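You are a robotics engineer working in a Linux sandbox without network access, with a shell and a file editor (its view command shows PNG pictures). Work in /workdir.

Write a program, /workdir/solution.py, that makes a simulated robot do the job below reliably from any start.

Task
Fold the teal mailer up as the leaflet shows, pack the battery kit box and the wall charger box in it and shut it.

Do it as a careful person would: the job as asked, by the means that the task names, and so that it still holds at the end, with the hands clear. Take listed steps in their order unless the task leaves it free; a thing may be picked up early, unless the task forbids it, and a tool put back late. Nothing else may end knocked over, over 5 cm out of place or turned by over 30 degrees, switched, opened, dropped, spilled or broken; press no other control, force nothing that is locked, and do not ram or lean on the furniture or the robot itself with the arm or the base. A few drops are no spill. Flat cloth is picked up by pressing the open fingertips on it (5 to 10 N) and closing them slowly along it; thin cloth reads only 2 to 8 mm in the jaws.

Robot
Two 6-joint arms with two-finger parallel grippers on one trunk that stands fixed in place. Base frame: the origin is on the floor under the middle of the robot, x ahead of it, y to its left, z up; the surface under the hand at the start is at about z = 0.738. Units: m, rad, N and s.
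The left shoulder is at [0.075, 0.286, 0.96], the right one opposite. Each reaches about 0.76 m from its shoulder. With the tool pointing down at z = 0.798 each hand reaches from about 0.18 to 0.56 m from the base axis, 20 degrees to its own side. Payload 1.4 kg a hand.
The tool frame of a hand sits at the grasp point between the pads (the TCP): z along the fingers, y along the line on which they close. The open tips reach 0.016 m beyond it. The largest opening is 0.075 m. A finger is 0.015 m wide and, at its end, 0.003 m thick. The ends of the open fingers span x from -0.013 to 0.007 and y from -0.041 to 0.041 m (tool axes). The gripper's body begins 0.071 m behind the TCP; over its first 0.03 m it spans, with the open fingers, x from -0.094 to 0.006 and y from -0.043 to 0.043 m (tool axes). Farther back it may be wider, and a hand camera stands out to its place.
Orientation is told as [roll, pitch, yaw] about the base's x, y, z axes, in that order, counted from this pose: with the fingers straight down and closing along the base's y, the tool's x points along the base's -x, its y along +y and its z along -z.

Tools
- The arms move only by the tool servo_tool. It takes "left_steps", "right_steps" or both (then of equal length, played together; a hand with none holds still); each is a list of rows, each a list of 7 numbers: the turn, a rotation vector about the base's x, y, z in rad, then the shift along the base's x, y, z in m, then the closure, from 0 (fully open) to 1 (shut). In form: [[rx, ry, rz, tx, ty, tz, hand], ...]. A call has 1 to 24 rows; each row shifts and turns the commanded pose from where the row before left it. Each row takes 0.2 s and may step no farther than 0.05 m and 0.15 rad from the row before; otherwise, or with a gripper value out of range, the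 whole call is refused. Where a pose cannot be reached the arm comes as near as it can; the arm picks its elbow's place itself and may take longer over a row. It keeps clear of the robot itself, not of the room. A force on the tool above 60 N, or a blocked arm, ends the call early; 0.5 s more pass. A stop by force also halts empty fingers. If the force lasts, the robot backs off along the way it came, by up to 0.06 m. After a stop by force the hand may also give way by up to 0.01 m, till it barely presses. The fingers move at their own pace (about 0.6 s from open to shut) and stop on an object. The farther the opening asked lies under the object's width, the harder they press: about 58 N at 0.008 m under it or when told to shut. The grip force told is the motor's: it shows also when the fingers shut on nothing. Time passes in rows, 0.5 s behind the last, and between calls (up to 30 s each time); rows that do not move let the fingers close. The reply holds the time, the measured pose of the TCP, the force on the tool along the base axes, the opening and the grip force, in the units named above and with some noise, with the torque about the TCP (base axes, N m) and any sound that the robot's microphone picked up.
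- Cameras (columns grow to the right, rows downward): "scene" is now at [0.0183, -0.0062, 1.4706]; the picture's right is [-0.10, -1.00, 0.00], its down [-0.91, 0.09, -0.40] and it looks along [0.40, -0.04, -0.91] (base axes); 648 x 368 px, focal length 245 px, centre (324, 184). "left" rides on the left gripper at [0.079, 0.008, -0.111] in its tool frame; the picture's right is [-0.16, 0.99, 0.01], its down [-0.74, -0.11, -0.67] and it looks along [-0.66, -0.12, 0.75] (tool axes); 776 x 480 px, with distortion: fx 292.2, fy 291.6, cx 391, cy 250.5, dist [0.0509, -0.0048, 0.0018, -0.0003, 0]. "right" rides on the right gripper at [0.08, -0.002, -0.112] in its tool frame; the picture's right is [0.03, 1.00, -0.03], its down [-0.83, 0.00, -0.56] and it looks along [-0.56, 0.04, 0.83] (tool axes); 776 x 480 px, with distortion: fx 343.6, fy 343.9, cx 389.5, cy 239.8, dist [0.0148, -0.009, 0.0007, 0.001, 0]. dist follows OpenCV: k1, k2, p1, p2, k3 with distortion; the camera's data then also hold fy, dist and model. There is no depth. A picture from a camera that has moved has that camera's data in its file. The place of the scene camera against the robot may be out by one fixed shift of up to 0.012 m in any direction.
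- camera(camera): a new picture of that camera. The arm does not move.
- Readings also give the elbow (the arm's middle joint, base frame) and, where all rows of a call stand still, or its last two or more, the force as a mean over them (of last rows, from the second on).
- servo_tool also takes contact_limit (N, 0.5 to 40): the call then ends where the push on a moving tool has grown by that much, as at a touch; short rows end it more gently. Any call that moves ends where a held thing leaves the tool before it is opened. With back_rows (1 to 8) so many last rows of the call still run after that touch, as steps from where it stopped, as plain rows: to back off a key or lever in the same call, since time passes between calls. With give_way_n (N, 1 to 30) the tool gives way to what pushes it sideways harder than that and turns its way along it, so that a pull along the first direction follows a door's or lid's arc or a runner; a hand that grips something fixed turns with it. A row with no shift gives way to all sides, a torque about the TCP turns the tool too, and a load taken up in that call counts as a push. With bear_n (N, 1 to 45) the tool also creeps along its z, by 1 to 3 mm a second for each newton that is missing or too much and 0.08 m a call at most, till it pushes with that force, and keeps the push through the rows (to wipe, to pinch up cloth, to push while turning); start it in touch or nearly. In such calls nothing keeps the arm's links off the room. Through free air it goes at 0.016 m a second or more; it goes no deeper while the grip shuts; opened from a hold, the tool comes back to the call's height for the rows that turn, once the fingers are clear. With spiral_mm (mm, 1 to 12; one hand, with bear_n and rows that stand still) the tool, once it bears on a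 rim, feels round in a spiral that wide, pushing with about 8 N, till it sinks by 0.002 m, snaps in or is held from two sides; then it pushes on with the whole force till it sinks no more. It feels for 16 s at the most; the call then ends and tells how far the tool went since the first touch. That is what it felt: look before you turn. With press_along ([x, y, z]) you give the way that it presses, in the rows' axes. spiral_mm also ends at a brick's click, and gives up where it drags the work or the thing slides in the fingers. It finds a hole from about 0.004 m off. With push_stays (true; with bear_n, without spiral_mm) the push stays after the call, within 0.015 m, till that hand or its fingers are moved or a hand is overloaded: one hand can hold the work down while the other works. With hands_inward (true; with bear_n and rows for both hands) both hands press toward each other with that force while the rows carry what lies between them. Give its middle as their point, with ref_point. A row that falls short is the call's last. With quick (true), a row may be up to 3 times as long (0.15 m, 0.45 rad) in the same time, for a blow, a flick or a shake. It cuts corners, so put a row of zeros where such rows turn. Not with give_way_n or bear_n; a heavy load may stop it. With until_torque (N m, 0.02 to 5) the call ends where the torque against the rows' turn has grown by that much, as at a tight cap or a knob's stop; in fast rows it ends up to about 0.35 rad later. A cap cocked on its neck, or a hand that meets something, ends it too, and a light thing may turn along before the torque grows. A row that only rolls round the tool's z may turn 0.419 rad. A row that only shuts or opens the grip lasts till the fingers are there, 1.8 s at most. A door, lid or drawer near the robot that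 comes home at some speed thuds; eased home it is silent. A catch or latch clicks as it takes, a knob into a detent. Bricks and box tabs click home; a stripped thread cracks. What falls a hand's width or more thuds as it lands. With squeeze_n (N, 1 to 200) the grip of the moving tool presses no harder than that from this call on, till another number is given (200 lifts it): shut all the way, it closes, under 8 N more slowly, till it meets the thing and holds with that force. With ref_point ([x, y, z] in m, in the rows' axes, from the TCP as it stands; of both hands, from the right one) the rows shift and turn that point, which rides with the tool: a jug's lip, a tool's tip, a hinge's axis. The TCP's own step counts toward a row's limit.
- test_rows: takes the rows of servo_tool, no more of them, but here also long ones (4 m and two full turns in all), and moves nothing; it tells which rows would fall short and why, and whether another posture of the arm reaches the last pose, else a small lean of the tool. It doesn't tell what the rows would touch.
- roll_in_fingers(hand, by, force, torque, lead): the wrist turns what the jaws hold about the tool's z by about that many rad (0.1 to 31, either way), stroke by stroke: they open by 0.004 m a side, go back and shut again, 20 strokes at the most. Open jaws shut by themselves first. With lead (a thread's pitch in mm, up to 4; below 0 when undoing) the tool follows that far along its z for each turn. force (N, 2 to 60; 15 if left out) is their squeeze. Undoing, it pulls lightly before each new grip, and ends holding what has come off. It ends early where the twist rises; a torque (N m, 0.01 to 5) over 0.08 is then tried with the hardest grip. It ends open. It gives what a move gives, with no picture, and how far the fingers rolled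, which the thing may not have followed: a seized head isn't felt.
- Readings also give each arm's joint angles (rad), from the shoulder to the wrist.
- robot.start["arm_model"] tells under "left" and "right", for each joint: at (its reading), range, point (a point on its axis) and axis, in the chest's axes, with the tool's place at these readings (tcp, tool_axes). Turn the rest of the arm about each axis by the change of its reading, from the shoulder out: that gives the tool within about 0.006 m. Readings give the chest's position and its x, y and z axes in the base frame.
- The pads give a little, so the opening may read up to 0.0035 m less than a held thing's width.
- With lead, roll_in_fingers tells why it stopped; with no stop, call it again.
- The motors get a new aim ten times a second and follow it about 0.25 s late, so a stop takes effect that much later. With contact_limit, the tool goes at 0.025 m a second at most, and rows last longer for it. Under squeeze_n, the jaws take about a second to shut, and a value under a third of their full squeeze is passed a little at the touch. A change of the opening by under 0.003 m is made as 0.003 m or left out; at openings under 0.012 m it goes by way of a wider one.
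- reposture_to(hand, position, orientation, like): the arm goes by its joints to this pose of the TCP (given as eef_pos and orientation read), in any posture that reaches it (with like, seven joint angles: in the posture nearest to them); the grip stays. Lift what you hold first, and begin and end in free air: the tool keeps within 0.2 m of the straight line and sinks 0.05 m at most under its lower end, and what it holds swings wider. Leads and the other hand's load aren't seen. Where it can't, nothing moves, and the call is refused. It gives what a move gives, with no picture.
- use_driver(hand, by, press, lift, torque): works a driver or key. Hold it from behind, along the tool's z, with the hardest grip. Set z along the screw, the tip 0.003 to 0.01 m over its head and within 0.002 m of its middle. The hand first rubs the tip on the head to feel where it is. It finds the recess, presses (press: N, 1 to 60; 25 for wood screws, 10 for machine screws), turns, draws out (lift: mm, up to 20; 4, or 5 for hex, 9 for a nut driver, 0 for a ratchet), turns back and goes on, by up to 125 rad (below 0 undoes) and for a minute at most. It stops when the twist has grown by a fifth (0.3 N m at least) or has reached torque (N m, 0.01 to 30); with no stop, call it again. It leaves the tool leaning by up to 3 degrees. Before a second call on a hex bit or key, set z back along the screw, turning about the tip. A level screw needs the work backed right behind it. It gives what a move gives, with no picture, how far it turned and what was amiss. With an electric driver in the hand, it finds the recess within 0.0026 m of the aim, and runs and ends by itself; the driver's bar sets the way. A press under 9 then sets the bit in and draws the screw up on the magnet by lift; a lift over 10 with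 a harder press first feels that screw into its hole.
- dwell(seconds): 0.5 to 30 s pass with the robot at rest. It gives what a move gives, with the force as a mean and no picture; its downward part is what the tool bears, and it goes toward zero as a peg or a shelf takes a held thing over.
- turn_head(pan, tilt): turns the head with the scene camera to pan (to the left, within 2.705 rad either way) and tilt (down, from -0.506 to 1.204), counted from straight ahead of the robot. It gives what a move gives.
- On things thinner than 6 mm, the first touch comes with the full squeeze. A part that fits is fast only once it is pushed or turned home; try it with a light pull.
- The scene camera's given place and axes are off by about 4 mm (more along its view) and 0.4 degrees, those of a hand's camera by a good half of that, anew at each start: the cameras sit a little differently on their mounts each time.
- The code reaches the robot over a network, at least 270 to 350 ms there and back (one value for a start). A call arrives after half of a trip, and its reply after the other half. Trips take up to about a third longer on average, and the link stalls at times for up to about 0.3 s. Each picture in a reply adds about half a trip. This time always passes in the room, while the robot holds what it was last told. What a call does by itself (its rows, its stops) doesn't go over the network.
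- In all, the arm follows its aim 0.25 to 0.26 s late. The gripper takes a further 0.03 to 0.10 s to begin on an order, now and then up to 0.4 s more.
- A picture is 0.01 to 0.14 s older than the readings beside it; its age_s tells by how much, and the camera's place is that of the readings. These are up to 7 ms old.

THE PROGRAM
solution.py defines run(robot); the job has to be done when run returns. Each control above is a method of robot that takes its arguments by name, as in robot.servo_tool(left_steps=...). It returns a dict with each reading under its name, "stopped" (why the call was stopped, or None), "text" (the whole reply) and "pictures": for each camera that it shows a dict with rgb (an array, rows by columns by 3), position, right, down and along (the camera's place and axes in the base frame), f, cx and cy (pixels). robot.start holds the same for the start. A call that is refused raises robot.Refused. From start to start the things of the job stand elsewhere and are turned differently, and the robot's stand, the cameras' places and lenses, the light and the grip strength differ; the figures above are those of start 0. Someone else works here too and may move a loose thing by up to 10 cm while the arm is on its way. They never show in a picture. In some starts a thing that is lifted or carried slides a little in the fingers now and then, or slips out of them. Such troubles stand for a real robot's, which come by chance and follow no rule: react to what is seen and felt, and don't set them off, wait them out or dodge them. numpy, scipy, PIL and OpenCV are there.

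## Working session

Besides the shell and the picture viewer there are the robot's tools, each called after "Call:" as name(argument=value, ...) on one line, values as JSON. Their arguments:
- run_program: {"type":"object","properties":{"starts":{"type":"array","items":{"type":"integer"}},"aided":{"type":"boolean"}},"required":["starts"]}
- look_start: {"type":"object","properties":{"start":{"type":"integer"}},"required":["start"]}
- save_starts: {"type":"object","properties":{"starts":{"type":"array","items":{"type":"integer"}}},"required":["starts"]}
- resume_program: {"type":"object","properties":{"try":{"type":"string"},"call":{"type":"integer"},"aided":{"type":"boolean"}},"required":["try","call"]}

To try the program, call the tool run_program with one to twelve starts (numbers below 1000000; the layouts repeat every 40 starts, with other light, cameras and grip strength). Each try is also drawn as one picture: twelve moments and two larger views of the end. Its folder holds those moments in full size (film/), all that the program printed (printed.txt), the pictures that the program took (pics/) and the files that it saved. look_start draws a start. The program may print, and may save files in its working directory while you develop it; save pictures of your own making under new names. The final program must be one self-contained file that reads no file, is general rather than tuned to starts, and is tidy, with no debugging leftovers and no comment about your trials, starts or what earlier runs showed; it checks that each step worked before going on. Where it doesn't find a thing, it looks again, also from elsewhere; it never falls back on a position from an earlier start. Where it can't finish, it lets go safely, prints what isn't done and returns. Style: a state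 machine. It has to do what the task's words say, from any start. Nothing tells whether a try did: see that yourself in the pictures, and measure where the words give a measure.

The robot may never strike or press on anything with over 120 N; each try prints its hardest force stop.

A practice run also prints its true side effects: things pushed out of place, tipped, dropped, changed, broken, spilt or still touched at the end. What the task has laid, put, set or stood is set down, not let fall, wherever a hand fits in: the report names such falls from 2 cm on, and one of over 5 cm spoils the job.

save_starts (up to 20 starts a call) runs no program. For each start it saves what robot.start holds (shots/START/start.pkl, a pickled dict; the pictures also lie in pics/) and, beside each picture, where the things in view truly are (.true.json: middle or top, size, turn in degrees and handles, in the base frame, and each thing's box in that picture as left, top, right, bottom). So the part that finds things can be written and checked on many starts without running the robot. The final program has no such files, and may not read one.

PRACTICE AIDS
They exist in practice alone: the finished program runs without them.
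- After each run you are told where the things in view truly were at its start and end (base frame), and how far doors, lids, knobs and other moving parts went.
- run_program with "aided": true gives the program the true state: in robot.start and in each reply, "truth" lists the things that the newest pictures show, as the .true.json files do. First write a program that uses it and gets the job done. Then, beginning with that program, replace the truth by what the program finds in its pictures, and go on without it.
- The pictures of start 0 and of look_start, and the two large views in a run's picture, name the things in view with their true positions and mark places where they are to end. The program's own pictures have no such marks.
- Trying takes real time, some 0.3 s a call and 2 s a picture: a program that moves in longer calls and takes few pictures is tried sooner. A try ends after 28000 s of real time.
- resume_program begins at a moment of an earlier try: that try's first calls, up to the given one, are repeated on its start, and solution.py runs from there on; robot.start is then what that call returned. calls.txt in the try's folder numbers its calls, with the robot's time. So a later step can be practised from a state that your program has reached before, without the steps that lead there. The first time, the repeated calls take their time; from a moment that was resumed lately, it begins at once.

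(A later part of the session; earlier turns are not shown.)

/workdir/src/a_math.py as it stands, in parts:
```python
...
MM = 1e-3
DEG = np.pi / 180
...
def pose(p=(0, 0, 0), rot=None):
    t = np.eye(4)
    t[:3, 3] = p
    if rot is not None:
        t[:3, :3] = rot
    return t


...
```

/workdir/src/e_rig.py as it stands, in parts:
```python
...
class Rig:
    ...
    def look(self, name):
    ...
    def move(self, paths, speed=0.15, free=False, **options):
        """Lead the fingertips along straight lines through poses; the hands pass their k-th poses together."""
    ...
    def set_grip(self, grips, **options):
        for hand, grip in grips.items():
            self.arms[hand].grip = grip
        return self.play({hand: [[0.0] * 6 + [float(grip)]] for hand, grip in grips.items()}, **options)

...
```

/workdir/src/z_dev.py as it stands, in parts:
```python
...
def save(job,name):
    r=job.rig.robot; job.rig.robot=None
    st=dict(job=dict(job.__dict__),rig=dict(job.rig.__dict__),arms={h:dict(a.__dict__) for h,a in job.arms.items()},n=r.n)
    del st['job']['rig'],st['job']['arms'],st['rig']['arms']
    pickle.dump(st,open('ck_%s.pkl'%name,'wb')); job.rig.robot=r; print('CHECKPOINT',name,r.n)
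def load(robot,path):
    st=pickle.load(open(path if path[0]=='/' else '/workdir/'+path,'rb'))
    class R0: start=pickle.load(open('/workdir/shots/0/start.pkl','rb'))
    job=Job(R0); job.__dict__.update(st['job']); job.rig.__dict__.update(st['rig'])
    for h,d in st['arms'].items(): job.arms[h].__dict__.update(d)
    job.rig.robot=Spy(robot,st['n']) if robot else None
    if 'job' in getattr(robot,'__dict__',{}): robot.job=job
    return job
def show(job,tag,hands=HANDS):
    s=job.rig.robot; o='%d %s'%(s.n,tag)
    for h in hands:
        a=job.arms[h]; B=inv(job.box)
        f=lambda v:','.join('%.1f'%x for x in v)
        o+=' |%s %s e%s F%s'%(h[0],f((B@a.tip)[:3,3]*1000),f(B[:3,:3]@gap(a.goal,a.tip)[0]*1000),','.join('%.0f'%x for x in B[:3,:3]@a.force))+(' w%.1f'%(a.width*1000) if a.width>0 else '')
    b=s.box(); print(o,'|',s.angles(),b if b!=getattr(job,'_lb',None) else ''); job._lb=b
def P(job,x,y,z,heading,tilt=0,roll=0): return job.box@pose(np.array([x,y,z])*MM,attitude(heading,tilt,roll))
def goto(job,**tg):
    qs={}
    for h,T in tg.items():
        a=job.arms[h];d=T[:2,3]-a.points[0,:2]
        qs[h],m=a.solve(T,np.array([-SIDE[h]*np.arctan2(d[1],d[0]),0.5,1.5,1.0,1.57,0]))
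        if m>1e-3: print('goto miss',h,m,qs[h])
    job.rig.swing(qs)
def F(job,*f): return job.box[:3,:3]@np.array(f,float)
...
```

```bash
cd /workdir && cat src/c_vision.py src/e_rig.py src/f_job.py src/z_dev.py exp/e5.py mk.sh
```

```text
# ---------------------------------------------------------------- pictures

def picture_pose(picture):
    axes = np.array([picture["right"], picture["down"], picture["along"]]).T
    return pose(picture["position"], Rotation.from_matrix(axes).as_matrix())


def sample(image, uv):
    uv = uv.astype(np.float32)
    return cv2.remap(image, uv[..., 0], uv[..., 1], cv2.INTER_LINEAR, borderMode=cv2.BORDER_REPLICATE)


class View:
    """One picture with its camera."""

    def __init__(self, name, picture):
        self.name = name
        self.rgb = np.asarray(picture["rgb"])
        self.size = np.array(self.rgb.shape[1::-1])
        self.focal = np.array([picture["f"], picture.get("fy", picture["f"])])
        self.centre = np.array([picture["cx"], picture["cy"]]) - 0.5
        self.dist = np.array(picture.get("dist", np.zeros(5)), float)
        self.pose = picture_pose(picture)
        self.image = cv2.GaussianBlur(self.rgb.astype(np.float32), (0, 0), 0.6 if name == "scene" else 0.8)
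        r, g, b = np.moveaxis(self.image, 2, 0)
        self.light = (r + g + b) / 3
        self.chroma = np.minimum(g, b) - r
        self.teal = self.chroma / (self.light + 20)

    def project(self, points, camera=None):
        camera = self.pose if camera is None else camera
        local = (points - camera[:3, 3]) @ camera[:3, :3]
        depth = np.maximum(local[..., 2], 1e-3)
        x, y = local[..., 0] / depth, local[..., 1] / depth
        r = np.minimum(x * x + y * y, 3.5)
        k1, k2, p1, p2, k3 = self.dist
        scale = 1 + r * (k1 + r * (k2 + r * k3)) + 2 * np.clip(p1 * y + p2 * x, -0.02, 0.02)
        return np.stack([x * scale + p2 * r, y * scale + p1 * r], -1) * self.focal + self.centre

    def rays(self, uv):
        matrix = np.array([[self.focal[0], 0, self.centre[0]], [0, self.focal[1], self.centre[1]], [0, 0, 1]])
        flat = cv2.undistortPoints(np.asarray(uv, float).reshape(-1, 1, 2), matrix, self.dist)[:, 0]
        return np.c_[flat, np.ones(len(flat))] @ self.pose[:3, :3].T

    def on_level(self, uv, z):
        rays = self.rays(uv)
        return self.pose[:3, 3] + rays * ((z - self.pose[2, 3]) / np.minimum(rays[:, 2:], -1e-3))

    def holds(self, uv, border=2):
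        return (uv > border).all(-1) & (uv < self.size - 1 - border).all(-1)


# The outline of the flat blank's left half in mm: x towards the lid, y to the left.
OUTLINE = [
    [(-135.5, 11), (-135.5, 104)], [(-133.3, 106), (-131, 141), (-117.7, 165.7), (-73, 165.7)],
    [(-67.5, 168), (-67.5, 177)], [(-63.5, 178), (-60.5, 249), (60.5, 249), (63.5, 178)],
    [(73, 165.7), (117.7, 165.7), (131, 141), (132.7, 115)],
    [(140, 107), (145, 117), (152, 127), (163, 137), (176, 146.5), (192, 155), (238, 155), (257, 96)],
    [(267, 90.5), (306, 90.5), (314, 89), (321, 84.5), (326, 78), (327.5, 70), (327.5, 0)]]
HALF_CARD = 1.5 * MM


def outline_points(step=4.0):
    points, normals = [], []
    for line in OUTLINE:
        for a, b in zip(np.array(line[:-1], float), np.array(line[1:], float)):
            count = int(np.linalg.norm(b - a) / step)
            along = unit(b - a)
            for u in (np.arange(count) + 0.5) / count:
                x, y = (a + u * (b - a)) * MM
                for side in (1, -1):
                    points.append([x, side * y, HALF_CARD])
                    normals.append([-along[1], side * along[0], 0])
    return np.array(points), np.array(normals)


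def search_blank(view, z):
    """The pose at which the flat blank's outline best matches the teal seen on the level z, and how well."""
    cell = 0.005
    xs, ys = np.arange(-0.2, 1.15, cell), np.arange(-0.8, 1.0, cell)
    grid = np.stack([*np.meshgrid(xs, ys, indexing="ij"), np.full((len(xs), len(ys)), z)], -1)
    uv = view.project(grid)
    teal = ((sample(view.teal, uv) > 0.15) & view.holds(uv)).astype(np.float32)
    points, normals = outline_points()
    best = (-1.0, None)
    for yaw in np.arange(-180, 180, 3) * DEG:
        kernel = np.zeros((145, 145), np.float32)
        for offset, sign in ((-0.012, 1), (-0.03, 1), (0.012, -2)):
            cells = np.round((points + offset * normals) @ rotv(yaw * EZ).T / cell).astype(int) + 72
            np.add.at(kernel, (cells[:, 0], cells[:, 1]), sign / (2 * len(points)))
        _, score, _, (j, i) = cv2.minMaxLoc(cv2.matchTemplate(teal, kernel, cv2.TM_CCORR))
        if score > best[0]:
            best = (score, pose([xs[i + 72], ys[j + 72], z], rotv(yaw * EZ)))
    return best[1], best[0]


def camera_over_blank(view, camera, spread, reaches):
    """Refine a camera's pose in the flat blank's frame. Gives the pose, its covariance and the edge count."""
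    points, normals = outline_points()
    x, count, info = np.zeros(6), 0, np.diag(spread ** -2.0)

    def moved(x):
        return camera @ pose(x[:3], rotv(x[3:]))

    for reach in reaches:
        now = moved(x)
        uv = view.project(points, now)
        across = unit(view.project(points + cross(normals, EZ) * MM, now) - uv)[:, ::-1] * [-1, 1]
        across *= np.sign(((view.project(points + normals * MM, now) - uv) * across).sum(1))[:, None]
        steps = np.arange(-reach - 4, reach + 4.1, 0.5)
        line = uv[:, None] + steps[:, None] * across[:, None]
        chroma, light, teal = (sample(a, line) for a in (view.chroma, view.light, view.teal))
        inside = view.holds(line)
        drop = (chroma[:, 6:-10] - chroma[:, 10:-6]) * (inside[:, :-16] & inside[:, 16:])
        drop *= (light[:, 16:] > 0.8 * light[:, :-16]) & (teal[:, :-16] > teal[:, 16:] + 0.15)
        best = (drop * np.exp(-0.5 * (steps[8:-8] / reach) ** 2)).argmax(1)
        near = np.clip(best[:, None] + np.arange(-2, 3), 0, drop.shape[1] - 1)
        peak = np.take_along_axis(drop, near, 1)
        good = (peak[:, 2] > 6) & ((points - now[:3, 3]) @ now[:3, 2] > 0.03)
        if good.sum() < 20:
            return now, np.linalg.inv(info), 0
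        peak = np.maximum(peak - 0.5 * peak[:, 2:3], 1e-6)
        found = (uv + ((peak * steps[8:-8][near]).sum(1) / peak.sum(1))[:, None] * across)[good]

        def misfit(x):
            return ((view.project(points[good], moved(x)) - found) * across[good]).sum(1)

        for _ in range(5):
            miss = misfit(x)
            slopes = np.array([(misfit(x + 1e-5 * e) - miss) / 1e-5 for e in np.eye(6)]).T
            scale = max(reach / 6, 0.7)
            weight = 1 / (scale ** 2 + miss ** 2)
            info = slopes.T @ (slopes * weight[:, None]) + np.diag(spread ** -2.0)
            x = x - np.linalg.solve(info, slopes.T @ (weight * miss) + x / spread ** 2)
        count = int((np.abs(misfit(x)) < 1.2).sum())
    return moved(x), np.linalg.inv(info), count


# ---------------------------------------------------------------- the robot as a whole

class Trouble(Exception):
    """A step did not work out."""


def attitude(heading, tilt=0.0, roll=0.0):
    """A hand's turn, in degrees: its body lies towards the heading from its tips; tilt swings the tips that way."""
    return rotv(heading * DEG * EZ) @ rotv(roll * DEG * EX) @ rotv(-tilt * DEG * EY) @ TOOL_DOWN


class Rig:
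    """Moves the fingertips to true poses and takes pictures."""

    def __init__(self, robot):
        self.robot = robot
        self.arms = {hand: Arm(robot.start, hand) for hand in HANDS}
        self.scene_fix = np.eye(4)
        self.heard = ""

    def call(self, name, **arguments):
        reply = getattr(self.robot, name)(**arguments)
        for arm in self.arms.values():
            arm.take(reply)
        return reply

    def look(self, name):
        view = View(name, self.robot.camera(camera=name)["pictures"][name])
        if name == "scene":
            view.pose = view.pose @ self.scene_fix
        else:
            arm = self.arms[name]
            arm.q = arm.solve_read(view.pose @ inv(arm.mount), arm.q)
            view.pose = arm.true_camera(arm.q, arm.way)
        return view

    def play(self, rows, **options):
        count = len(next(iter(rows.values())))
        parts = int(np.ceil(count / 24))
        for part in np.array_split(np.arange(count), parts):
            steps = {hand + "_steps": rows[hand][part[0]:part[-1] + 1] for hand in rows}
            reply = self.call("servo_tool", **steps, **options)
            if reply["stopped"] or "out of reach" in reply["text"]:
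                print([l for l in reply["text"].split("\n") if "reach" in l], reply["stopped"])
                raise Trouble("a move was cut short")
        return reply

    def move(self, paths, speed=0.15, free=False, **options):
        """Lead the fingertips along straight lines through poses; the hands pass their k-th poses together."""
        pushes = {}
        for hand, path in paths.items():
            path = [stop if isinstance(stop, tuple) else (stop, np.zeros(3))
                    for stop in (path if isinstance(path, list) else [path])]
            paths[hand], pushes[hand] = zip((self.arms[hand].goal, self.arms[hand].push), *path)
        spans = np.max([[max(np.linalg.norm(shift) / (0.2 * speed), np.linalg.norm(turn) / min(0.1, 1.5 * speed), 1e-3)
                         for shift, turn in map(gap, path, path[1:])] for path in paths.values()]
                       + [np.linalg.norm(np.diff(push, axis=0), axis=1) / 3 for push in pushes.values()], 0)
        marks = []
        for k, span in enumerate(spans):
            count = int(np.ceil(span))
            marks += [(k, (i + 1) / count) for i in range(count)]
        if speed > 0.06 and spans[-1] > 0.3:
            marks[-1:] = [(len(spans) - 1, 1 - rest / count) for rest in (0.45, 0.12, 0)]
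        rows = {}
        for hand, path in paths.items():
            arm, rows[hand] = self.arms[hand], []
            for k, u in marks:
                q, miss = arm.solve(blend(path[k], path[k + 1], u), arm.goal_q)
                if miss > 0.004:
                    print("miss", hand, miss, q)
                if free:
                    arm.trim *= 0.7
                arm.push = (1 - u) * pushes[hand][k] + u * pushes[hand][k + 1]
                rows[hand].append(arm.row_to(q))
        reply = self.play(rows, **options)
        if free:
            for hand in paths:
                self.arms[hand].learn_lag()
        return reply

    def settle(self, hands, within=0.0012, tries=3):
        """Trim the aims until the fingertips rest where they should."""
        for _ in range(tries):
            rows = {}
            for hand in hands:
                arm = self.arms[hand]
                if np.linalg.norm(gap(arm.tip, arm.goal)[0]) > within:
                    goal = arm.goal_q
                    short = goal - arm.q
                    arm.trim += 0.8 * short * (short * arm.way > 0)
                    arm.trim += 0.5 * short * (short * arm.way <= 0)
                    arm.goal_q = goal - short * (np.abs(short) > 0.002)
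                    rows[hand] = [arm.row_to(goal)]
            if not rows:
                return
            self.play(rows)

    def set_grip(self, grips, **options):
        for hand, grip in grips.items():
            self.arms[hand].grip = grip
        return self.play({hand: [[0.0] * 6 + [float(grip)]] for hand, grip in grips.items()}, **options)

    def swing(self, goals):
        """Go by the joints to these joint angles."""
        starts = {hand: self.arms[hand].goal_q for hand in goals}
        count = 1
        for hand, q in goals.items():
            way = [self.arms[hand].chain(starts[hand] + u * (q - starts[hand]))[0] for u in np.linspace(0, 1, 9)]
            for shift, turn in map(gap, way, way[1:]):
                count = max(count, int(np.ceil(8 * max(np.linalg.norm(shift) / 0.04, np.linalg.norm(turn) / 0.13))))
        sizes = np.r_[0.3, np.ones(count - 1), 0.5, 0.2, 0.06]
        rows = {}
        for hand, q in goals.items():
            arm, rows[hand] = self.arms[hand], []
            for u in np.cumsum(sizes) / sizes.sum():
                arm.trim *= 0.7
                rows[hand].append(arm.row_to(starts[hand] + u * (q - starts[hand])))
        self.play(rows)
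        for hand in goals:
            self.arms[hand].learn_lag()


# ---------------------------------------------------------------- the job

class Job:
    def __init__(self, robot):
        self.rig = Rig(robot)
        self.arms = self.rig.arms
        self.box = None

    def rest_q(self, hand):
        arm = self.arms[hand]
        side = SIDE[hand]
        return arm.solve(pose([0.27, side * 0.5, 0.96], attitude(side * 20, 10)), np.array([-0.6, 0.3, 1.6, 1.1, 1.57, 0]))[0]

    def find_blank(self):
        rig = self.rig
        rig.swing({hand: self.rest_q(hand) for hand in HANDS})
        rig.call("turn_head", pan=0.2, tilt=1.05)
        view = rig.look("scene")
        box, score = search_blank(view, 0.74)
        spread = np.r_[0.05, 0.05, 0.02, 0.05, 0.05, 0.05]
        camera, cov, count = camera_over_blank(view, inv(box) @ view.pose, spread, (10, 5, 3))
        box = view.pose @ inv(camera)
        self.box = pose(box[:3, 3], rotv(np.arctan2(box[1, 0], box[0, 0]) * EZ))
        spread = np.r_[np.full(3, 0.01), np.full(3, 0.005)]
        camera, cov, count = camera_over_blank(view, inv(self.box) @ view.pose, spread, (5, 3, 3))
        rig.scene_fix = inv(view.pose) @ self.box @ camera
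        print("blank", score, count, self.box[:3, 3])

    def survey_poses(self, hand):
        """Joint angles from which the hand's camera sees much of the blank, spread over the working space."""
        arm, side, out = self.arms[hand], SIDE[hand], []
        for x, y, z, turn, tilt, roll in ((-0.02, 0.06, 0.19, 0, -5, 0), (-0.10, 0.20, 0.09, 30, 15, 15), (0.10, 0.20, 0.10, -50, 20, -10),
                                          (0.14, 0.03, 0.12, -20, 0, 20), (0.04, -0.08, 0.10, 60, 0, -20), (-0.10, -0.06, 0.09, 20, 15, 0), (-0.06, 0.08, 0.08, -70, -10, 0)):
            for shrink in (0, 0.04, 0.08, 0.12, 0.16, 0.2):
                p = apply(self.box, [x, side * y, z])
                away = p[:2] - arm.points[0, :2]
                p[:2] -= unit(away) * shrink * np.sign(np.linalg.norm(away) - 0.35)
                p[0] = max(p[0], 0.28)
                bearing = np.arctan2(away[1], away[0])
                target = pose(p, attitude(bearing / DEG + side * turn, tilt + 100 * shrink, side * roll))
                q, miss = arm.solve(target, np.array([-side * bearing, 0.5, 1.5, 1.0, 1.57, 0]))
                if miss < 1e-3 and q[2] > 0.6 and arm.chain(q)[1][3:, 0].min() > 0.22:
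                    out.append(q)
                    break
        return out

    def calibrate(self):
        rig = self.rig
        for hand in HANDS:
            arm = self.arms[hand]
            arm.grip = 1.0
            for q in self.survey_poses(hand):
                rig.swing({hand: q})
                view = rig.look(hand)
                first = len(arm.sightings) < 1
                spread = np.r_[np.full(3, 0.02), np.full(3, 0.1 if first else 0.05)]
                camera, cov, count = camera_over_blank(view, inv(self.box) @ view.pose, spread, (70, 40, 20, 10, 5, 4)[0 if first else 1:])
                if count > 70:
                    whiten = np.linalg.inv(np.linalg.cholesky(2 * cov + np.diag(np.repeat([0.0005, 0.0015], 3) ** 2)))
                    arm.sightings.append((arm.q, arm.way, arm.load(arm.q), self.box @ camera, whiten))
                    fit = arm.calibrate()
                print(hand, count, np.round(gap(view.pose, self.box @ camera)[0] / MM, 1), np.round(gap(arm.goal, arm.tip)[0] / MM, 1), np.round((arm.q-arm.goal_q)*1000))
            print(np.round(fit, 1))
            rig.swing({hand: self.rest_q(hand)})


import pickle, time, os, traceback
np.set_printoptions(precision=1, suppress=True, linewidth=200)
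SHORT={'front wall':'F','back wall':'B','lid':'lid','tuck flap':'tuck'}
for _s in ('left','right'):
    for _a,_b in (('front ear','FE'),('back ear','BE'),('outer wall','O'),('wall top','T'),('inner wall','I'),('lid wing','W')): SHORT[_s+' '+_a]=_s[0]+_b
class Spy:
    def __init__(s, robot, n=0):
        s.r=robot; s.n=n; s.start=robot.start; s.Refused=robot.Refused; s.truth={}; s.log=[]; s.note(robot.start); s.last=robot.start
    def note(s, r):
        s.fresh=set()
        for t in r.get('truth') or []: s.truth[t['name']]=t; s.fresh.add(t['name'])
    def __getattr__(s, name):
        f=getattr(s.r,name)
        def g(**k):
            s.n+=1; r=f(**k); s.note(r); s.last=r
            for l in r['text'].split('\n'):
                if not any(l.startswith(p) for p in ('left_','right_','time_s','chest','head pan','left joints','right joints','taken')): print('   [%d] %s'%(s.n,l))
            return r
        return g
    def angles(s):
        return ' '.join('%s=%.0f'%(b,s.truth['teal mailer '+a]['now']) for a,b in SHORT.items() if 'teal mailer '+a in s.fresh and abs(s.truth['teal mailer '+a]['now'])>0.4)
    def box(s):
        t=s.truth.get('teal mailer'); return '' if t is None else '%s %s t%s'%(t['centre'],t['yaw'],t['tilt'])
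def save(job,name):
    r=job.rig.robot; job.rig.robot=None
    st=dict(job=dict(job.__dict__),rig=dict(job.rig.__dict__),arms={h:dict(a.__dict__) for h,a in job.arms.items()},n=r.n)
    del st['job']['rig'],st['job']['arms'],st['rig']['arms']
    pickle.dump(st,open('ck_%s.pkl'%name,'wb')); job.rig.robot=r; print('CHECKPOINT',name,r.n)
def load(robot,path):
    st=pickle.load(open(path if path[0]=='/' else '/workdir/'+path,'rb'))
    class R0: start=pickle.load(open('/workdir/shots/0/start.pkl','rb'))
    job=Job(R0); job.__dict__.update(st['job']); job.rig.__dict__.update(st['rig'])
    for h,d in st['arms'].items(): job.arms[h].__dict__.update(d)
    job.rig.robot=Spy(robot,st['n']) if robot else None
    if 'job' in getattr(robot,'__dict__',{}): robot.job=job
    return job
def show(job,tag,hands=HANDS):
    s=job.rig.robot; o='%d %s'%(s.n,tag)
    for h in hands:
        a=job.arms[h]; B=inv(job.box)
        f=lambda v:','.join('%.1f'%x for x in v)
        o+=' |%s %s e%s F%s'%(h[0],f((B@a.tip)[:3,3]*1000),f(B[:3,:3]@gap(a.goal,a.tip)[0]*1000),','.join('%.0f'%x for x in B[:3,:3]@a.force))+(' w%.1f'%(a.width*1000) if a.width>0 else '')
    b=s.box(); print(o,'|',s.angles(),b if b!=getattr(job,'_lb',None) else ''); job._lb=b
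def P(job,x,y,z,heading,tilt=0,roll=0): return job.box@pose(np.array([x,y,z])*MM,attitude(heading,tilt,roll))
def goto(job,**tg):
    qs={}
    for h,T in tg.items():
        a=job.arms[h];d=T[:2,3]-a.points[0,:2]
        qs[h],m=a.solve(T,np.array([-SIDE[h]*np.arctan2(d[1],d[0]),0.5,1.5,1.0,1.57,0]))
        if m>1e-3: print('goto miss',h,m,qs[h])
    job.rig.swing(qs)
def F(job,*f): return job.box[:3,:3]@np.array(f,float)
def joints(job,h):
    a=job.arms[h];r=job.rig.robot.last
    print('    dq',(a.q-a.aim_q+(a.lag_terms(a.q)*a.lag)[:,:2].sum(1))*1000,'tau',np.round(a.jacobian(a.q)[1].T@np.r_[r[h+'_force'],r[h+'_moment']],2).tolist())
def run(robot):
    job=load(robot,'/workdir/runs/011_start35/ck_cal.pkl'); rig=job.rig; p=lambda *a:P(job,*a); f=lambda *a:F(job,*a)
    L,R=job.arms['left'],job.arms['right']
    rig.look('scene')
    A=(90,25,-15)
    goto(job,left=p(20,60,40,-90,25),right=p(-142,-40,40,*A))
    rig.move({'left':[p(20,60,1,-90,25),(p(20,60,1,-90,25),f(0,0,-12))],'right':[p(-142,-40,-2,*A),(p(-142,-40,-2,*A),f(0,0,-2))]},0.05); show(job,'down'); joints(job,'left')
    rig.move({'right':(p(-137,-40,-2,*A),f(5,0,-1.5))},0.03); show(job,'in',['right']); joints(job,'right')
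    arc=lambda a,r,n=0:(p(-66.4-r*np.cos(a*DEG),-40,r*np.sin(a*DEG)-2,*A),f(n*np.cos(a*DEG),0,-n*np.sin(a*DEG)))
    for a in (5,15,30,45):
        rig.move({'right':arc(a,70,5)},0.03); show(job,'arc %d'%a,['right']); joints(job,'right')
    rig.move({'right':[arc(45,70),p(-146,-40,30,*A)]},0.05); show(job,'off',[])
    for a in (70,90,110,130,150):
        rig.move({'right':[p(-145,-40,3,*A)]+[arc(b,55) for b in range(10,a+1,20)]},0.06); show(job,'arc %d'%a,['right'])
        rig.move({'right':[arc(min(a,90),55),p(-146,-40,20,*A)]},0.1); show(job,'off',[])
    rig.call('dwell',seconds=20); show(job,'dwell',[])
    save(job,'a')
cat src/[a-y]_*.py src/z_dev.py $1 > solution.py; python3 -m py_compile solution.py
```

```bash
cd /workdir && ls runs/014_start35 runs/014_start35/film start0 start0/pics tmp | head -100 && cat runs/014_start35/printed.txt | head -60 && cat dry.py
```

```text
runs/014_start35:
calls.txt
ck_a.pkl
film
film.png
pics
printed.txt
solution.py

runs/014_start35/film:
00_74s.png
01_74s.png
02_75s.png
03_82s.png
04_88s.png
05_95s.png
06_101s.png
07_108s.png
08_115s.png
09_122s.png
10_146s.png
11_146s.png

start0:
pics

start0/pics:
000_left.json
000_left.png
000_right.json
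000_right.png
000_scene.json
000_scene.png

tmp:
cal.pkl
ck_a.pkl
m.png
m2.png
37 down |l 16.8,62.8,0.5 e-3.2,2.8,-0.5 F-0,1,15 |r -143.3,-44.4,-1.3 e-1.3,-4.4,0.7 F-3,-2,9 |  [0.415, 0.032, 0.749] -93.0 t0
    dq [ -6.9 -89.3 -39.9  -0.6 -33.9   6.3] tau [-0.3, -6.02, -3.14, -0.1, -0.36, 0.03]
38 in |r -134.0,-44.6,-1.0 e2.8,-4.5,1.0 F-6,-2,5 |  [0.416, 0.032, 0.749] -93.0 t0
    dq [ 17.3 -25.4  21.5  52.9 -52.8  28. ] tau [1.43, -0.61, 1.11, 0.75, -0.63, 0.27]
39 arc 5 |r -133.7,-44.7,0.3 e2.4,-4.7,-3.8 F-5,-0,-3 | F=1 
    dq [ 19.9  33.   30.4  37.8 -51.4  26.3] tau [1.46, 1.58, 1.81, 0.82, -0.78, 0.26]
40 arc 15 |r -112.2,-36.7,23.8 e21.8,3.3,7.7 F-1,0,-1 | F=1 
    dq [  2.7  18.1  20.  -22.2 -14.4   5.1] tau [0.24, 0.43, 0.3, 0.12, -0.2, 0.08]
41 arc 30 |r -107.9,-42.0,35.2 e19.1,-2.0,2.2 F-1,1,-2 | F=1 
    dq [  3.   20.3  21.7 -32.    2.7   7.2] tau [0.31, 0.84, 0.59, 0.17, -0.21, 0.11]
42 arc 45 |r -103.6,-47.1,44.5 e12.3,-7.1,-3.0 F-1,-0,-2 | F=1 
    dq [  5.2  17.6  20.8 -26.1  10.8   8.7] tau [0.15, 0.68, 0.64, 0.23, -0.13, 0.06]
43 off | F=1 
44 arc 70 |r -83.9,-37.4,51.1 e1.1,2.3,0.6 F-3,-1,-0 | F=1 
45 off | F=1 
46 arc 90 |r -63.5,-39.7,53.1 e2.9,0.3,0.1 F-2,-3,0 | F=1 
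47 off | F=1 
48 arc 110 |r -45.3,-40.0,49.4 e2.3,0.0,-0.3 F-3,-2,0 | F=1 
49 off | F=1 
50 arc 130 |r -28.4,-40.8,41.0 e2.7,-0.8,0.9 F-2,-0,1 | F=1 
51 off | F=1 
52 arc 150 |r -20.4,-44.6,23.6 e-1.6,-4.6,-1.9 F-2,-1,1 | F=1 
53 off | F=1 
54 dwell | F=1 
CHECKPOINT a 54
import sys,io,contextlib
exec(compile(open('solution.py').read(),'solution.py','exec'))
os.chdir('tmp')
class Fake:
    class Refused(Exception): pass
    def __init__(s): s.job=None; s.start=pickle.load(open('/workdir/shots/0/start.pkl','rb')); s.t=0; s.n=0; s.warn={}
    def reply(s):
        r=dict(stopped=None,text='time_s',pictures={})
        for h,a in s.job.arms.items():
            T=a.chain(a.goal_q)[0];r[h+'_eef_pos']=T[:3,3];r[h+'_orientation']=Rotation.from_matrix(T[:3,:3]@TOOL_DOWN).as_euler('xyz')
            r[h+'_joint angles']=np.insert(a.goal_q,2,0);r[h+'_force']=r[h+'_moment']=[0,0,0];r[h+'_width']=0.075*(1-a.grip)
        return r
    def servo_tool(s,**k):
        for h in HANDS:
            for row in k.get(h+'_steps',[]):
                if np.linalg.norm(row[:3])>0.15 or np.linalg.norm(row[3:6])>0.05: print('!! REFUSED',s.job.rig.robot.n,np.linalg.norm(row[:3]),file=sys.stderr)
        s.t+=0.9+0.2*len(k.get('left_steps',k.get('right_steps')))
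        if s.warn: print('!!',s.job.rig.robot.n,s.warn,file=sys.stderr); s.warn={}
        return s.reply()
    def dwell(s,**k): return s.reply()
    turn_head=dwell
    def camera(s,camera):
        p=dict(s.start['pictures'][camera])
        if camera!='scene':
            a=s.job.arms[camera];T=a.chain(a.q)[0]@a.mount;p.update(position=T[:3,3],right=T[:3,0],down=T[:3,1],along=T[:3,2])
        return dict(text='taken',stopped=None,pictures={camera:p})
fk=Fake();_play=Rig.play;_row=Arm.row_to;Q={h:[] for h in HANDS}
def row(a,q,*x): Q[a.hand].append((q,a.grip));return _row(a,q,*x)
def play(rig,rows,**o):
    for i in range(max(1,*map(len,Q.values()))):
        B={h:a.balls(*(Q[h][i] if i<len(Q[h]) else (a.goal_q,a.grip))) for h,a in rig.arms.items()}
        c={'arms':ball_gap(*B.values())-0.005}
        for h in HANDS: c[h+' deck']=deck_gap(B[h])-0.017;c[h+' table']=(B[h][:,2]-B[h][:,3]).min()-fk.job.box[2,3]+0.009
        for k,v in c.items():
            if v<0: fk.warn[k]=min(fk.warn.get(k,0),round(v*1000))
    for h in HANDS: Q[h].clear()
    return _play(rig,rows,**o)
Arm.row_to=row;Rig.play=play
out=io.StringIO()
try:
    with contextlib.redirect_stdout(out): run(fk)
finally:
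    print('\n'.join([l for l in out.getvalue().split('\n') if 'miss' in l][:8]));print('dry time',round(fk.t),'calls',fk.job.rig.robot.n)
```

View /workdir/start0/pics/000_scene.png

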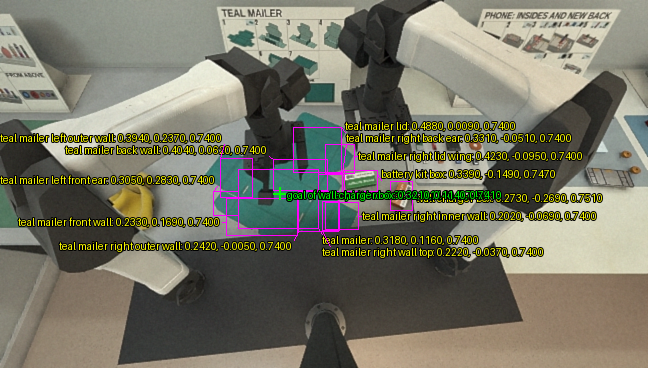

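```bash
cd /workdir && cat > exp/e7.py <<'E'
def run(robot):
    job=load(robot,'/workdir/runs/011_start35/ck_cal.pkl'); rig=job.rig; p=lambda *a:P(job,*a); f=lambda *a:F(job,*a)
    L,R=job.arms['left'],job.arms['right']; S=rig.robot
    rig.look('scene')
    goto(job,left=p(20,60,40,-90,25),right=p(-142,-40,40,90,25,-15))
    rig.move({'left':[p(20,60,1,-90,25),(p(20,60,1,-90,25),f(0,0,-22))]},0.05)
    ang=lambda:S.truth.get('teal mailer front wall',{}).get('now',0)
    for name,roll,w,push,steps in (('pad',-20,25,7,(3,6,10,15,20,30,45)),('padq',-20,25,10,(20,45)),('side',-20,0,10,(20,45)),('pad40',-40,20,8,(20,45))):
        A=(90,25,roll)
        q=lambda x,z:p(x,-40,z,*A)@pose([0,-w/2*MM,0])
        arc=lambda a,r,n=0:(q(-66.4-r*np.cos(a*DEG),r*np.sin(a*DEG)-1),f(n*np.cos(a*DEG),0,-n*np.sin(a*DEG)))
        R.grip=1-w/75
        rig.move({'right':[q(-146,25),q(-144,-1),(q(-144,-1),f(0,0,-1))]},0.05); show(job,name+' down',['right'])
        rig.move({'right':[(q(-137,-1),f(4,0,-1.5)),(q(-137,-1),f(push,0,-1))]},0.03); show(job,'in',['right'])
        a0=0
        for a in steps:
            rig.move({'right':[arc(b,70,push) for b in np.linspace(a0,a,3)[1:]]},0.04); show(job,'arc %d'%a,['right']); a0=a
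            if a>9 and ang()<a/3 and S.truth: break
        rig.look('right')
        ok=ang()>20
        rig.move({'right':[arc(a0,70),arc(a0,85)]},0.05); show(job,'off',[])
        if ok: break
    save(job,'a')
E
sh mk.sh exp/e7.py; python3 dry.py
```

```text
dry time 53 calls 66!! 61 {'right deck': -20}
!! 62 {'right deck': -18}
!! 63 {'right deck': -11}
```

Call:
resume_program(try="runs/011_start35", call=34, aided=true)

```text
start 35: the program crashed; ended at 113 s after 21 calls; force stops 0; side effects: post box is still touched; picture: runs/015_start35/film.png
truly, at the start (base frame, m): teal mailer middle [0.415, 0.032, 0.749], turned -93.0 degrees; battery kit box middle [0.621, -0.221, 0.756], turned -160.0 degrees; teal mailer inside top [0.419, 0.032, 0.75], turned -93.0 degrees; wall charger box middle [0.401, -0.259, 0.761], turned 163.0 degrees; teal mailer right inner wall middle [0.403, -0.186, 0.749], turned to 0.0 degrees (shut 90.0, open 0.0); teal mailer right wall top middle [0.405, -0.148, 0.749], turned to 0.0 degrees (shut 90.0, open 0.0); teal mailer right front ear middle [0.308, -0.097, 0.749], turned to -0.0 degrees (shut 90.0, open 0.0); teal mailer right outer wall middle [0.407, -0.111, 0.749], turned to 0.0 degrees (shut 90.0, open 0.0); yellow cloth middle [0.463, 0.563, 0.766], its own corners [[0.547, 0.576, 0.753], [0.496, 0.514, 0.75], [0.377, 0.542, 0.748], [0.424, 0.676, 0.75]], 29% lying open; teal mailer left inner wall middle [0.428, 0.25, 0.749], turned to 0.0 degrees (shut 90.0, open 0.0); camera module middle [0.485, -0.385, 0.765], turned -106.0 degrees; teal mailer left wall top middle [0.426, 0.213, 0.749], turned to 0.0 degrees (shut 90.0, open 0.0); teal mailer left front ear middle [0.324,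 0.173, 0.749], turned to -0.0 degrees (shut 90.0, open 0.0); teal mailer right back ear middle [0.507, -0.108, 0.749], turned to 0.0 degrees (shut 90.0, open 0.0); camera module middle [0.472, -0.432, 0.765], turned -106.0 degrees; teal mailer left outer wall middle [0.424, 0.175, 0.749], turned to 0.0 degrees (shut 90.0, open 0.0)
truly, at the end (base frame, m): teal mailer middle [0.42, 0.031, 0.749], turned -91.0 degrees; battery kit box middle [0.621, -0.221, 0.756], turned -160.0 degrees; teal mailer inside top [0.424, 0.031, 0.75], turned -91.0 degrees; wall charger box middle [0.401, -0.259, 0.761], turned 163.0 degrees; teal mailer left outer wall middle [0.423, 0.174, 0.749], turned to 0.0 degrees (shut 90.0, open 0.0); teal mailer front wall middle [0.319, 0.034, 0.749], turned to 0.0 degrees (shut 90.0, open 0.0); teal mailer left back ear middle [0.523, 0.164, 0.749], turned to 0.0 degrees (shut 90.0, open 0.0); teal mailer back wall middle [0.521, 0.029, 0.749], turned to 0.0 degrees (shut 90.0, open 0.0); teal mailer right front ear middle [0.317, -0.101, 0.749], turned to 0.0 degrees (shut 90.0, open 0.0); teal mailer left wall top middle [0.424, 0.212, 0.749], turned to -0.0 degrees (shut 90.0, open 0.0); teal mailer left front ear middle [0.324, 0.169, 0.749], turned to 0.0 degrees (shut 90.0, open 0.0); teal mailer left inner wall middle [0.425, 0.249, 0.749], turned to -0.0 degrees (shut 90.0, open 0.0); teal mailer right outer wall middle [0.416, -0.112, 0.749], turned to 0.0 degrees (shut 90.0, open 0.0); teal mailer left lid wing middle [0.624, 0.149, 0.749], turned to 0.0 degrees (shut 90.0, open 0.0); teal mailer lid middle [0.62, 0.026, 0.749], turned to -0.0 degrees (shut 90.0, open 0.0); teal mailer right wall top middle [0.415, -0.15, 0.749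], turned to -0.0 degrees (shut 90.0, open 0.0)
truly, parts that move: teal mailer right inner wall turns from 90 (shut) to 0 (open) degrees: 0 at the start, 0 to 0 on the way, 0 at the end; teal mailer right wall top turns from 90 (shut) to 0 (open) degrees: 0 at the start, 0 to 0 on the way, -0 at the end; teal mailer right front ear turns from 90 (shut) to 0 (open) degrees: -0 at the start, -0 to -0 on the way, 0 at the end; teal mailer right outer wall turns from 90 (shut) to 0 (open) degrees: 0 at the start, 0 to 0 on the way, 0 at the end; teal mailer left inner wall turns from 90 (shut) to 0 (open) degrees: 0 at the start, 0 to 0 on the way, -0 at the end; teal mailer left wall top turns from 90 (shut) to 0 (open) degrees: 0 at the start, 0 to 0 on the way, -0 at the end; teal mailer left front ear turns from 90 (shut) to 0 (open) degrees: -0 at the start, -0 to -0 on the way, 0 at the end; teal mailer right back ear turns from 90 (shut) to 0 (open) degrees: 0 at the start, 0 to 0 on the way, 0 at the end
38 pad down |r -135.4,-44.4,3.2 e-3.3,-4.3,-0.1 F-2,-1,8 w24.8 |  [0.415, 0.032, 0.749] -93.0 t0
39 in |r -132.5,-45.2,3.3 e-7.2,-5.3,0.1 F-13,-5,8 w25.5 |  
40 arc 3 |r -91.6,-35.0,24.3 e33.0,5.0,17.4 F0,1,-3 w24.8 |  
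41 arc 6 |r -89.8,-34.6,26.8 e34.5,5.4,16.2 F0,1,-2 w24.8 |  
42 arc 10 |r -88.6,-32.2,34.4 e35.0,7.8,18.9 F-0,0,-2 w24.8 |  
44 off |  
45 padq down |r -135.0,-45.6,3.5 e-2.7,-5.6,0.2 F-3,-2,10 w24.8 |  
46 in |r -130.9,-46.6,3.5 e-5.7,-6.6,0.2 F-15,-6,12 w25.9 |  
47 arc 20 |r -79.8,-40.4,43.1 e40.6,-0.4,15.9 F-1,0,-3 w24.8 |  
49 off |  
50 side down |r -147.0,-44.4,-1.2 e-3.0,-4.4,-0.3 F-5,-4,13 |  
51 in |r -128.7,-45.8,-0.2 e8.3,-5.8,0.8 F-8,-2,4 |  [0.419, 0.032, 0.749] -92.0 t0
52 arc 20 |r -90.6,-39.8,40.4 e41.6,0.2,17.4 F0,2,-2 |  [0.42, 0.031, 0.749] -91.0 t0
54 off |  
   [55] right hand out of reach, approached as far as the arm can: row 5 (row 5: the arm would meet the robot's body; short by 0.001 m and 0.07 rad)
["right hand out of reach, approached as far as the arm can: row 5 (row 5: the arm would meet the robot's body; short by 0.001 m and 0.07 rad)"] None
Traceback (most recent call last):
  File "solution.py", line 674, in run
    rig.move({'right':[q(-146,25),q(-144,-1),(q(-144,-1),f(0,0,-1))]},0.05); show(job,name+' down',['right'])
    ~~~~~~~~^^^^^^^^^^^^^^^^^^^^^^^^^^^^^^^^^^^^^^^^^^^^^^^^^^^^^^^^^^^^^^^
  File "solution.py", line 493, in move
    reply = self.play(rows, **options)
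  File "solution.py", line 463, in play
    raise Trouble("a move was cut short")
<run_path>.Trouble: a move was cut short
```

```bash
cd /workdir && cat > exp/e7.py <<'E'
def run(robot):
    job=load(robot,'/workdir/runs/011_start35/ck_cal.pkl'); rig=job.rig; p=lambda *a:P(job,*a); f=lambda *a:F(job,*a)
    L,R=job.arms['left'],job.arms['right']; S=rig.robot
    rig.look('scene')
    goto(job,left=p(20,60,40,-90,25),right=p(-142,-40,40,90,25,-15))
    rig.move({'left':[p(20,60,1,-90,25),(p(20,60,1,-90,25),f(-2,0,-22))]},0.05)
    ang=lambda:S.truth.get('teal mailer front wall',{}).get('now',0)
    for name,roll,w,push,steps in (('pad',-15,25,6,(2,4,6,10,15,20,30,45)),('padq',-15,25,6,(20,45)),('pad0',0,25,6,(20,45))):
        q=lambda x,z,r=roll:p(x,-40,z,90,25,r)@pose([0,-w/2*MM,0])
        arc=lambda a,r,n=0:(q(-66.4-r*np.cos(a*DEG),r*np.sin(a*DEG)-1),f(n*np.cos(a*DEG),0,-n*np.sin(a*DEG)))
        R.grip=1-w/75
        rig.move({'right':[q(-146,25,10),q(-144,-1,10),(q(-144,-1,10),f(0,0,-1))]},0.05); show(job,name+' down',['right'])
        rig.move({'right':[(q(-136,-1,10),f(4,0,-1.5))]},0.03); show(job,'in',['right'])
        rig.move({'right':[(q(-136,-1),f(push,0,-1.5))]},0.05); show(job,'rolled',['right'])
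        rig.look('right'); rig.look('scene')
        a0=0
        for a in steps:
            rig.move({'right':[arc(b,70,push) for b in np.linspace(a0,a,3)[1:]]},0.04); show(job,'arc %d'%a,['right']); a0=a
            if a>9 and ang()<a/3 and S.truth: break
        ok=ang()>20
        rig.move({'right':[arc(a0,70),arc(a0,85)]},0.05); show(job,'off',[])
        if ok: break
    save(job,'a')
E
sh mk.sh exp/e7.py; python3 dry.py
```

```text
dry time 49 calls 67
```

Call:
resume_program(try="runs/011_start35", call=34, aided=true)

```text
start 35: the program ran to its end; ended at 120 s after 27 calls; force stops 0; side effects: post box is still touched; picture: runs/016_start35/film.png
truly, at the start (base frame, m): teal mailer middle [0.415, 0.032, 0.749], turned -93.0 degrees; battery kit box middle [0.621, -0.221, 0.756], turned -160.0 degrees; teal mailer inside top [0.419, 0.032, 0.75], turned -93.0 degrees; wall charger box middle [0.401, -0.259, 0.761], turned 163.0 degrees; teal mailer right inner wall middle [0.403, -0.186, 0.749], turned to 0.0 degrees (shut 90.0, open 0.0); teal mailer right wall top middle [0.405, -0.148, 0.749], turned to 0.0 degrees (shut 90.0, open 0.0); teal mailer right front ear middle [0.308, -0.097, 0.749], turned to -0.0 degrees (shut 90.0, open 0.0); teal mailer right outer wall middle [0.407, -0.111, 0.749], turned to 0.0 degrees (shut 90.0, open 0.0); yellow cloth middle [0.463, 0.563, 0.766], its own corners [[0.547, 0.576, 0.753], [0.496, 0.514, 0.75], [0.377, 0.542, 0.748], [0.424, 0.676, 0.75]], 29% lying open; teal mailer left inner wall middle [0.428, 0.25, 0.749], turned to 0.0 degrees (shut 90.0, open 0.0); camera module middle [0.485, -0.385, 0.765], turned -106.0 degrees; teal mailer left wall top middle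 [0.426, 0.213, 0.749], turned to 0.0 degrees (shut 90.0, open 0.0); teal mailer left front ear middle [0.324, 0.173, 0.749], turned to -0.0 degrees (shut 90.0, open 0.0); teal mailer right back ear middle [0.507, -0.108, 0.749], turned to 0.0 degrees (shut 90.0, open 0.0); camera module middle [0.472, -0.432, 0.765], turned -106.0 degrees; teal mailer left outer wall middle [0.424, 0.175, 0.749], turned to 0.0 degrees (shut 90.0, open 0.0)
truly, at the end (base frame, m): teal mailer middle [0.415, 0.032, 0.749], turned -93.0 degrees; battery kit box middle [0.621, -0.221, 0.756], turned -160.0 degrees; teal mailer inside top [0.419, 0.032, 0.75], turned -93.0 degrees; teal mailer front wall middle [0.315, 0.038, 0.749], turned to 0.0 degrees (shut 90.0, open 0.0); teal mailer left outer wall middle [0.424, 0.175, 0.749], turned to 0.0 degrees (shut 90.0, open 0.0); teal mailer right front ear middle [0.308, -0.097, 0.749], turned to 0.0 degrees (shut 90.0, open 0.0); teal mailer left back ear middle [0.523, 0.161, 0.749], turned to 0.0 degrees (shut 90.0, open 0.0); teal mailer back wall middle [0.516, 0.026, 0.749], turned to 0.0 degrees (shut 90.0, open 0.0); teal mailer left wall top middle [0.426, 0.213, 0.749], turned to -0.0 degrees (shut 90.0, open 0.0); teal mailer left front ear middle [0.323, 0.173, 0.749], turned to 0.0 degrees (shut 90.0, open 0.0); teal mailer left inner wall middle [0.428, 0.25, 0.749], turned to -0.0 degrees (shut 90.0, open 0.0); teal mailer right outer wall middle [0.407, -0.111, 0.749], turned to -0.0 degrees (shut 90.0, open 0.0); teal mailer left lid wing middle [0.624, 0.144, 0.749], turned to 0.0 degrees (shut 90.0, open 0.0); teal mailer lid middle [0.616, 0.021, 0.749], turned to -0.0 degrees (shut 90.0, open 0.0); teal mailer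 right back ear middle [0.507, -0.108, 0.749], turned to 0.0 degrees (shut 90.0, open 0.0); teal mailer right lid wing middle [0.61, -0.102, 0.749], turned to -0.0 degrees (shut 90.0, open 0.0)
truly, parts that move: teal mailer right inner wall turns from 90 (shut) to 0 (open) degrees: 0 at the start, 0 to 0 on the way, -0 at the end; teal mailer right wall top turns from 90 (shut) to 0 (open) degrees: 0 at the start, 0 to 0 on the way, -0 at the end; teal mailer right front ear turns from 90 (shut) to 0 (open) degrees: -0 at the start, -0 to -0 on the way, 0 at the end; teal mailer right outer wall turns from 90 (shut) to 0 (open) degrees: 0 at the start, 0 to 0 on the way, -0 at the end; teal mailer left inner wall turns from 90 (shut) to 0 (open) degrees: 0 at the start, 0 to 0 on the way, -0 at the end; teal mailer left wall top turns from 90 (shut) to 0 (open) degrees: 0 at the start, 0 to 0 on the way, -0 at the end; teal mailer left front ear turns from 90 (shut) to 0 (open) degrees: -0 at the start, -0 to -0 on the way, 0 at the end; teal mailer right back ear turns from 90 (shut) to 0 (open) degrees: 0 at the start, 0 to 0 on the way, 0 at the end
38 pad down |r -132.9,-40.9,3.7 e-1.2,-0.9,6.9 F0,-2,8 w24.8 |  [0.415, 0.032, 0.749] -93.0 t0
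39 in |r -127.6,-41.0,3.8 e-3.9,-1.0,6.9 F-6,-4,7 w24.5 |  
40 rolled |r -96.4,-39.3,11.8 e27.5,0.7,9.5 F2,2,-2 w24.8 |  
43 arc 2 |r -91.7,-36.5,19.2 e32.7,3.5,14.5 F2,2,-2 w24.8 |  
44 arc 4 |r -91.2,-35.5,21.6 e33.2,4.6,14.6 F0,1,-1 w24.8 |  
45 arc 6 |r -90.3,-34.8,25.0 e34.1,5.1,15.5 F1,0,-3 w24.8 |  
46 arc 10 |r -90.3,-34.8,27.9 e33.2,5.0,13.5 F-0,0,-2 w24.8 |  
47 off |  
48 padq down |r -133.1,-42.2,3.7 e-1.4,-2.2,6.9 F-1,-2,8 w24.8 |  
49 in |r -128.0,-42.2,4.1 e-4.4,-2.2,7.2 F-6,-2,7 w24.5 |  
50 rolled |r -95.3,-38.8,11.4 e28.6,1.2,9.2 F2,2,-3 w24.8 |  
53 arc 20 |r -90.6,-36.4,36.8 e29.4,3.7,10.6 F-1,0,-1 w24.8 |  
54 off |  
55 pad0 down |r -133.7,-42.8,3.6 e-2.0,-2.8,6.8 F-2,-2,9 w24.8 |  
56 in |r -124.5,-42.3,4.1 e-0.8,-2.3,7.2 F-6,-2,6 w24.5 |  
57 rolled |r -88.2,-35.5,7.3 e35.3,4.5,8.3 F2,1,-1 w24.8 |  
60 arc 20 |r -81.8,-35.2,29.7 e37.6,4.9,6.8 F-1,-0,-2 w24.8 |  
61 off |  
CHECKPOINT a 61
```

```bash
cd /workdir && cat > exp/e7.py <<'E'
def run(robot):
    job=load(robot,'/workdir/runs/011_start35/ck_cal.pkl'); rig=job.rig; p=lambda *a:P(job,*a); f=lambda *a:F(job,*a)
    L,R=job.arms['left'],job.arms['right']; S=rig.robot
    rig.look('scene')
    goto(job,left=p(20,60,40,-90,25),right=p(-142,-40,40,90,25,-15))
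    rig.move({'left':[p(20,60,1,-90,25),(p(20,60,1,-90,25),f(-2,0,-22))]},0.05)
    ang=lambda:S.truth.get('teal mailer front wall',{}).get('now',0)
    for name,roll,w,push,steps in (('pad',-6,60,6,(2,4,6,10,15,20,30)),('padq',-6,60,6,(20,30)),('pad15',-15,40,6,(20,30))):
        q=lambda x,z,r=roll:p(x,-40,z,90,25,r)@pose([0,-w/2*MM,0])
        arc=lambda a,r,n=0:(q(-66.4-r*np.cos(a*DEG),r*np.sin(a*DEG)-1),f(n*np.cos(a*DEG),0,-n*np.sin(a*DEG)-1.5*(a<7)))
        R.grip=1-(w+14)/75
        rig.move({'right':[q(-134,25),q(-134,-1),(q(-134,-1),f(0,0,-1))]},0.05); show(job,name+' down',['right'])
        rig.set_grip({'right':1-w/75}); show(job,'closed',['right'])
        rig.move({'right':[(q(-136,-1),f(3,0,-1))]},0.03); show(job,'in',['right'])
        rig.move({'right':[(q(-136,-1),f(push,0,-1.5))]},0.05); show(job,'in',['right'])
        rig.look('right'); rig.look('scene')
        a0=0
        for a in steps:
            rig.move({'right':[arc(b,70,push) for b in np.linspace(a0,a,3)[1:]]},0.04); show(job,'arc %d'%a,['right']); a0=a
            if a>5 and ang()<a/3 and S.truth: break
        ok=ang()>10
        rig.move({'right':[arc(a0,70),arc(a0,85)]},0.05); show(job,'off',[])
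        if ok: break
    save(job,'a')
E
sh mk.sh exp/e7.py; python3 dry.py
```

```text
dry time 46 calls 69
```

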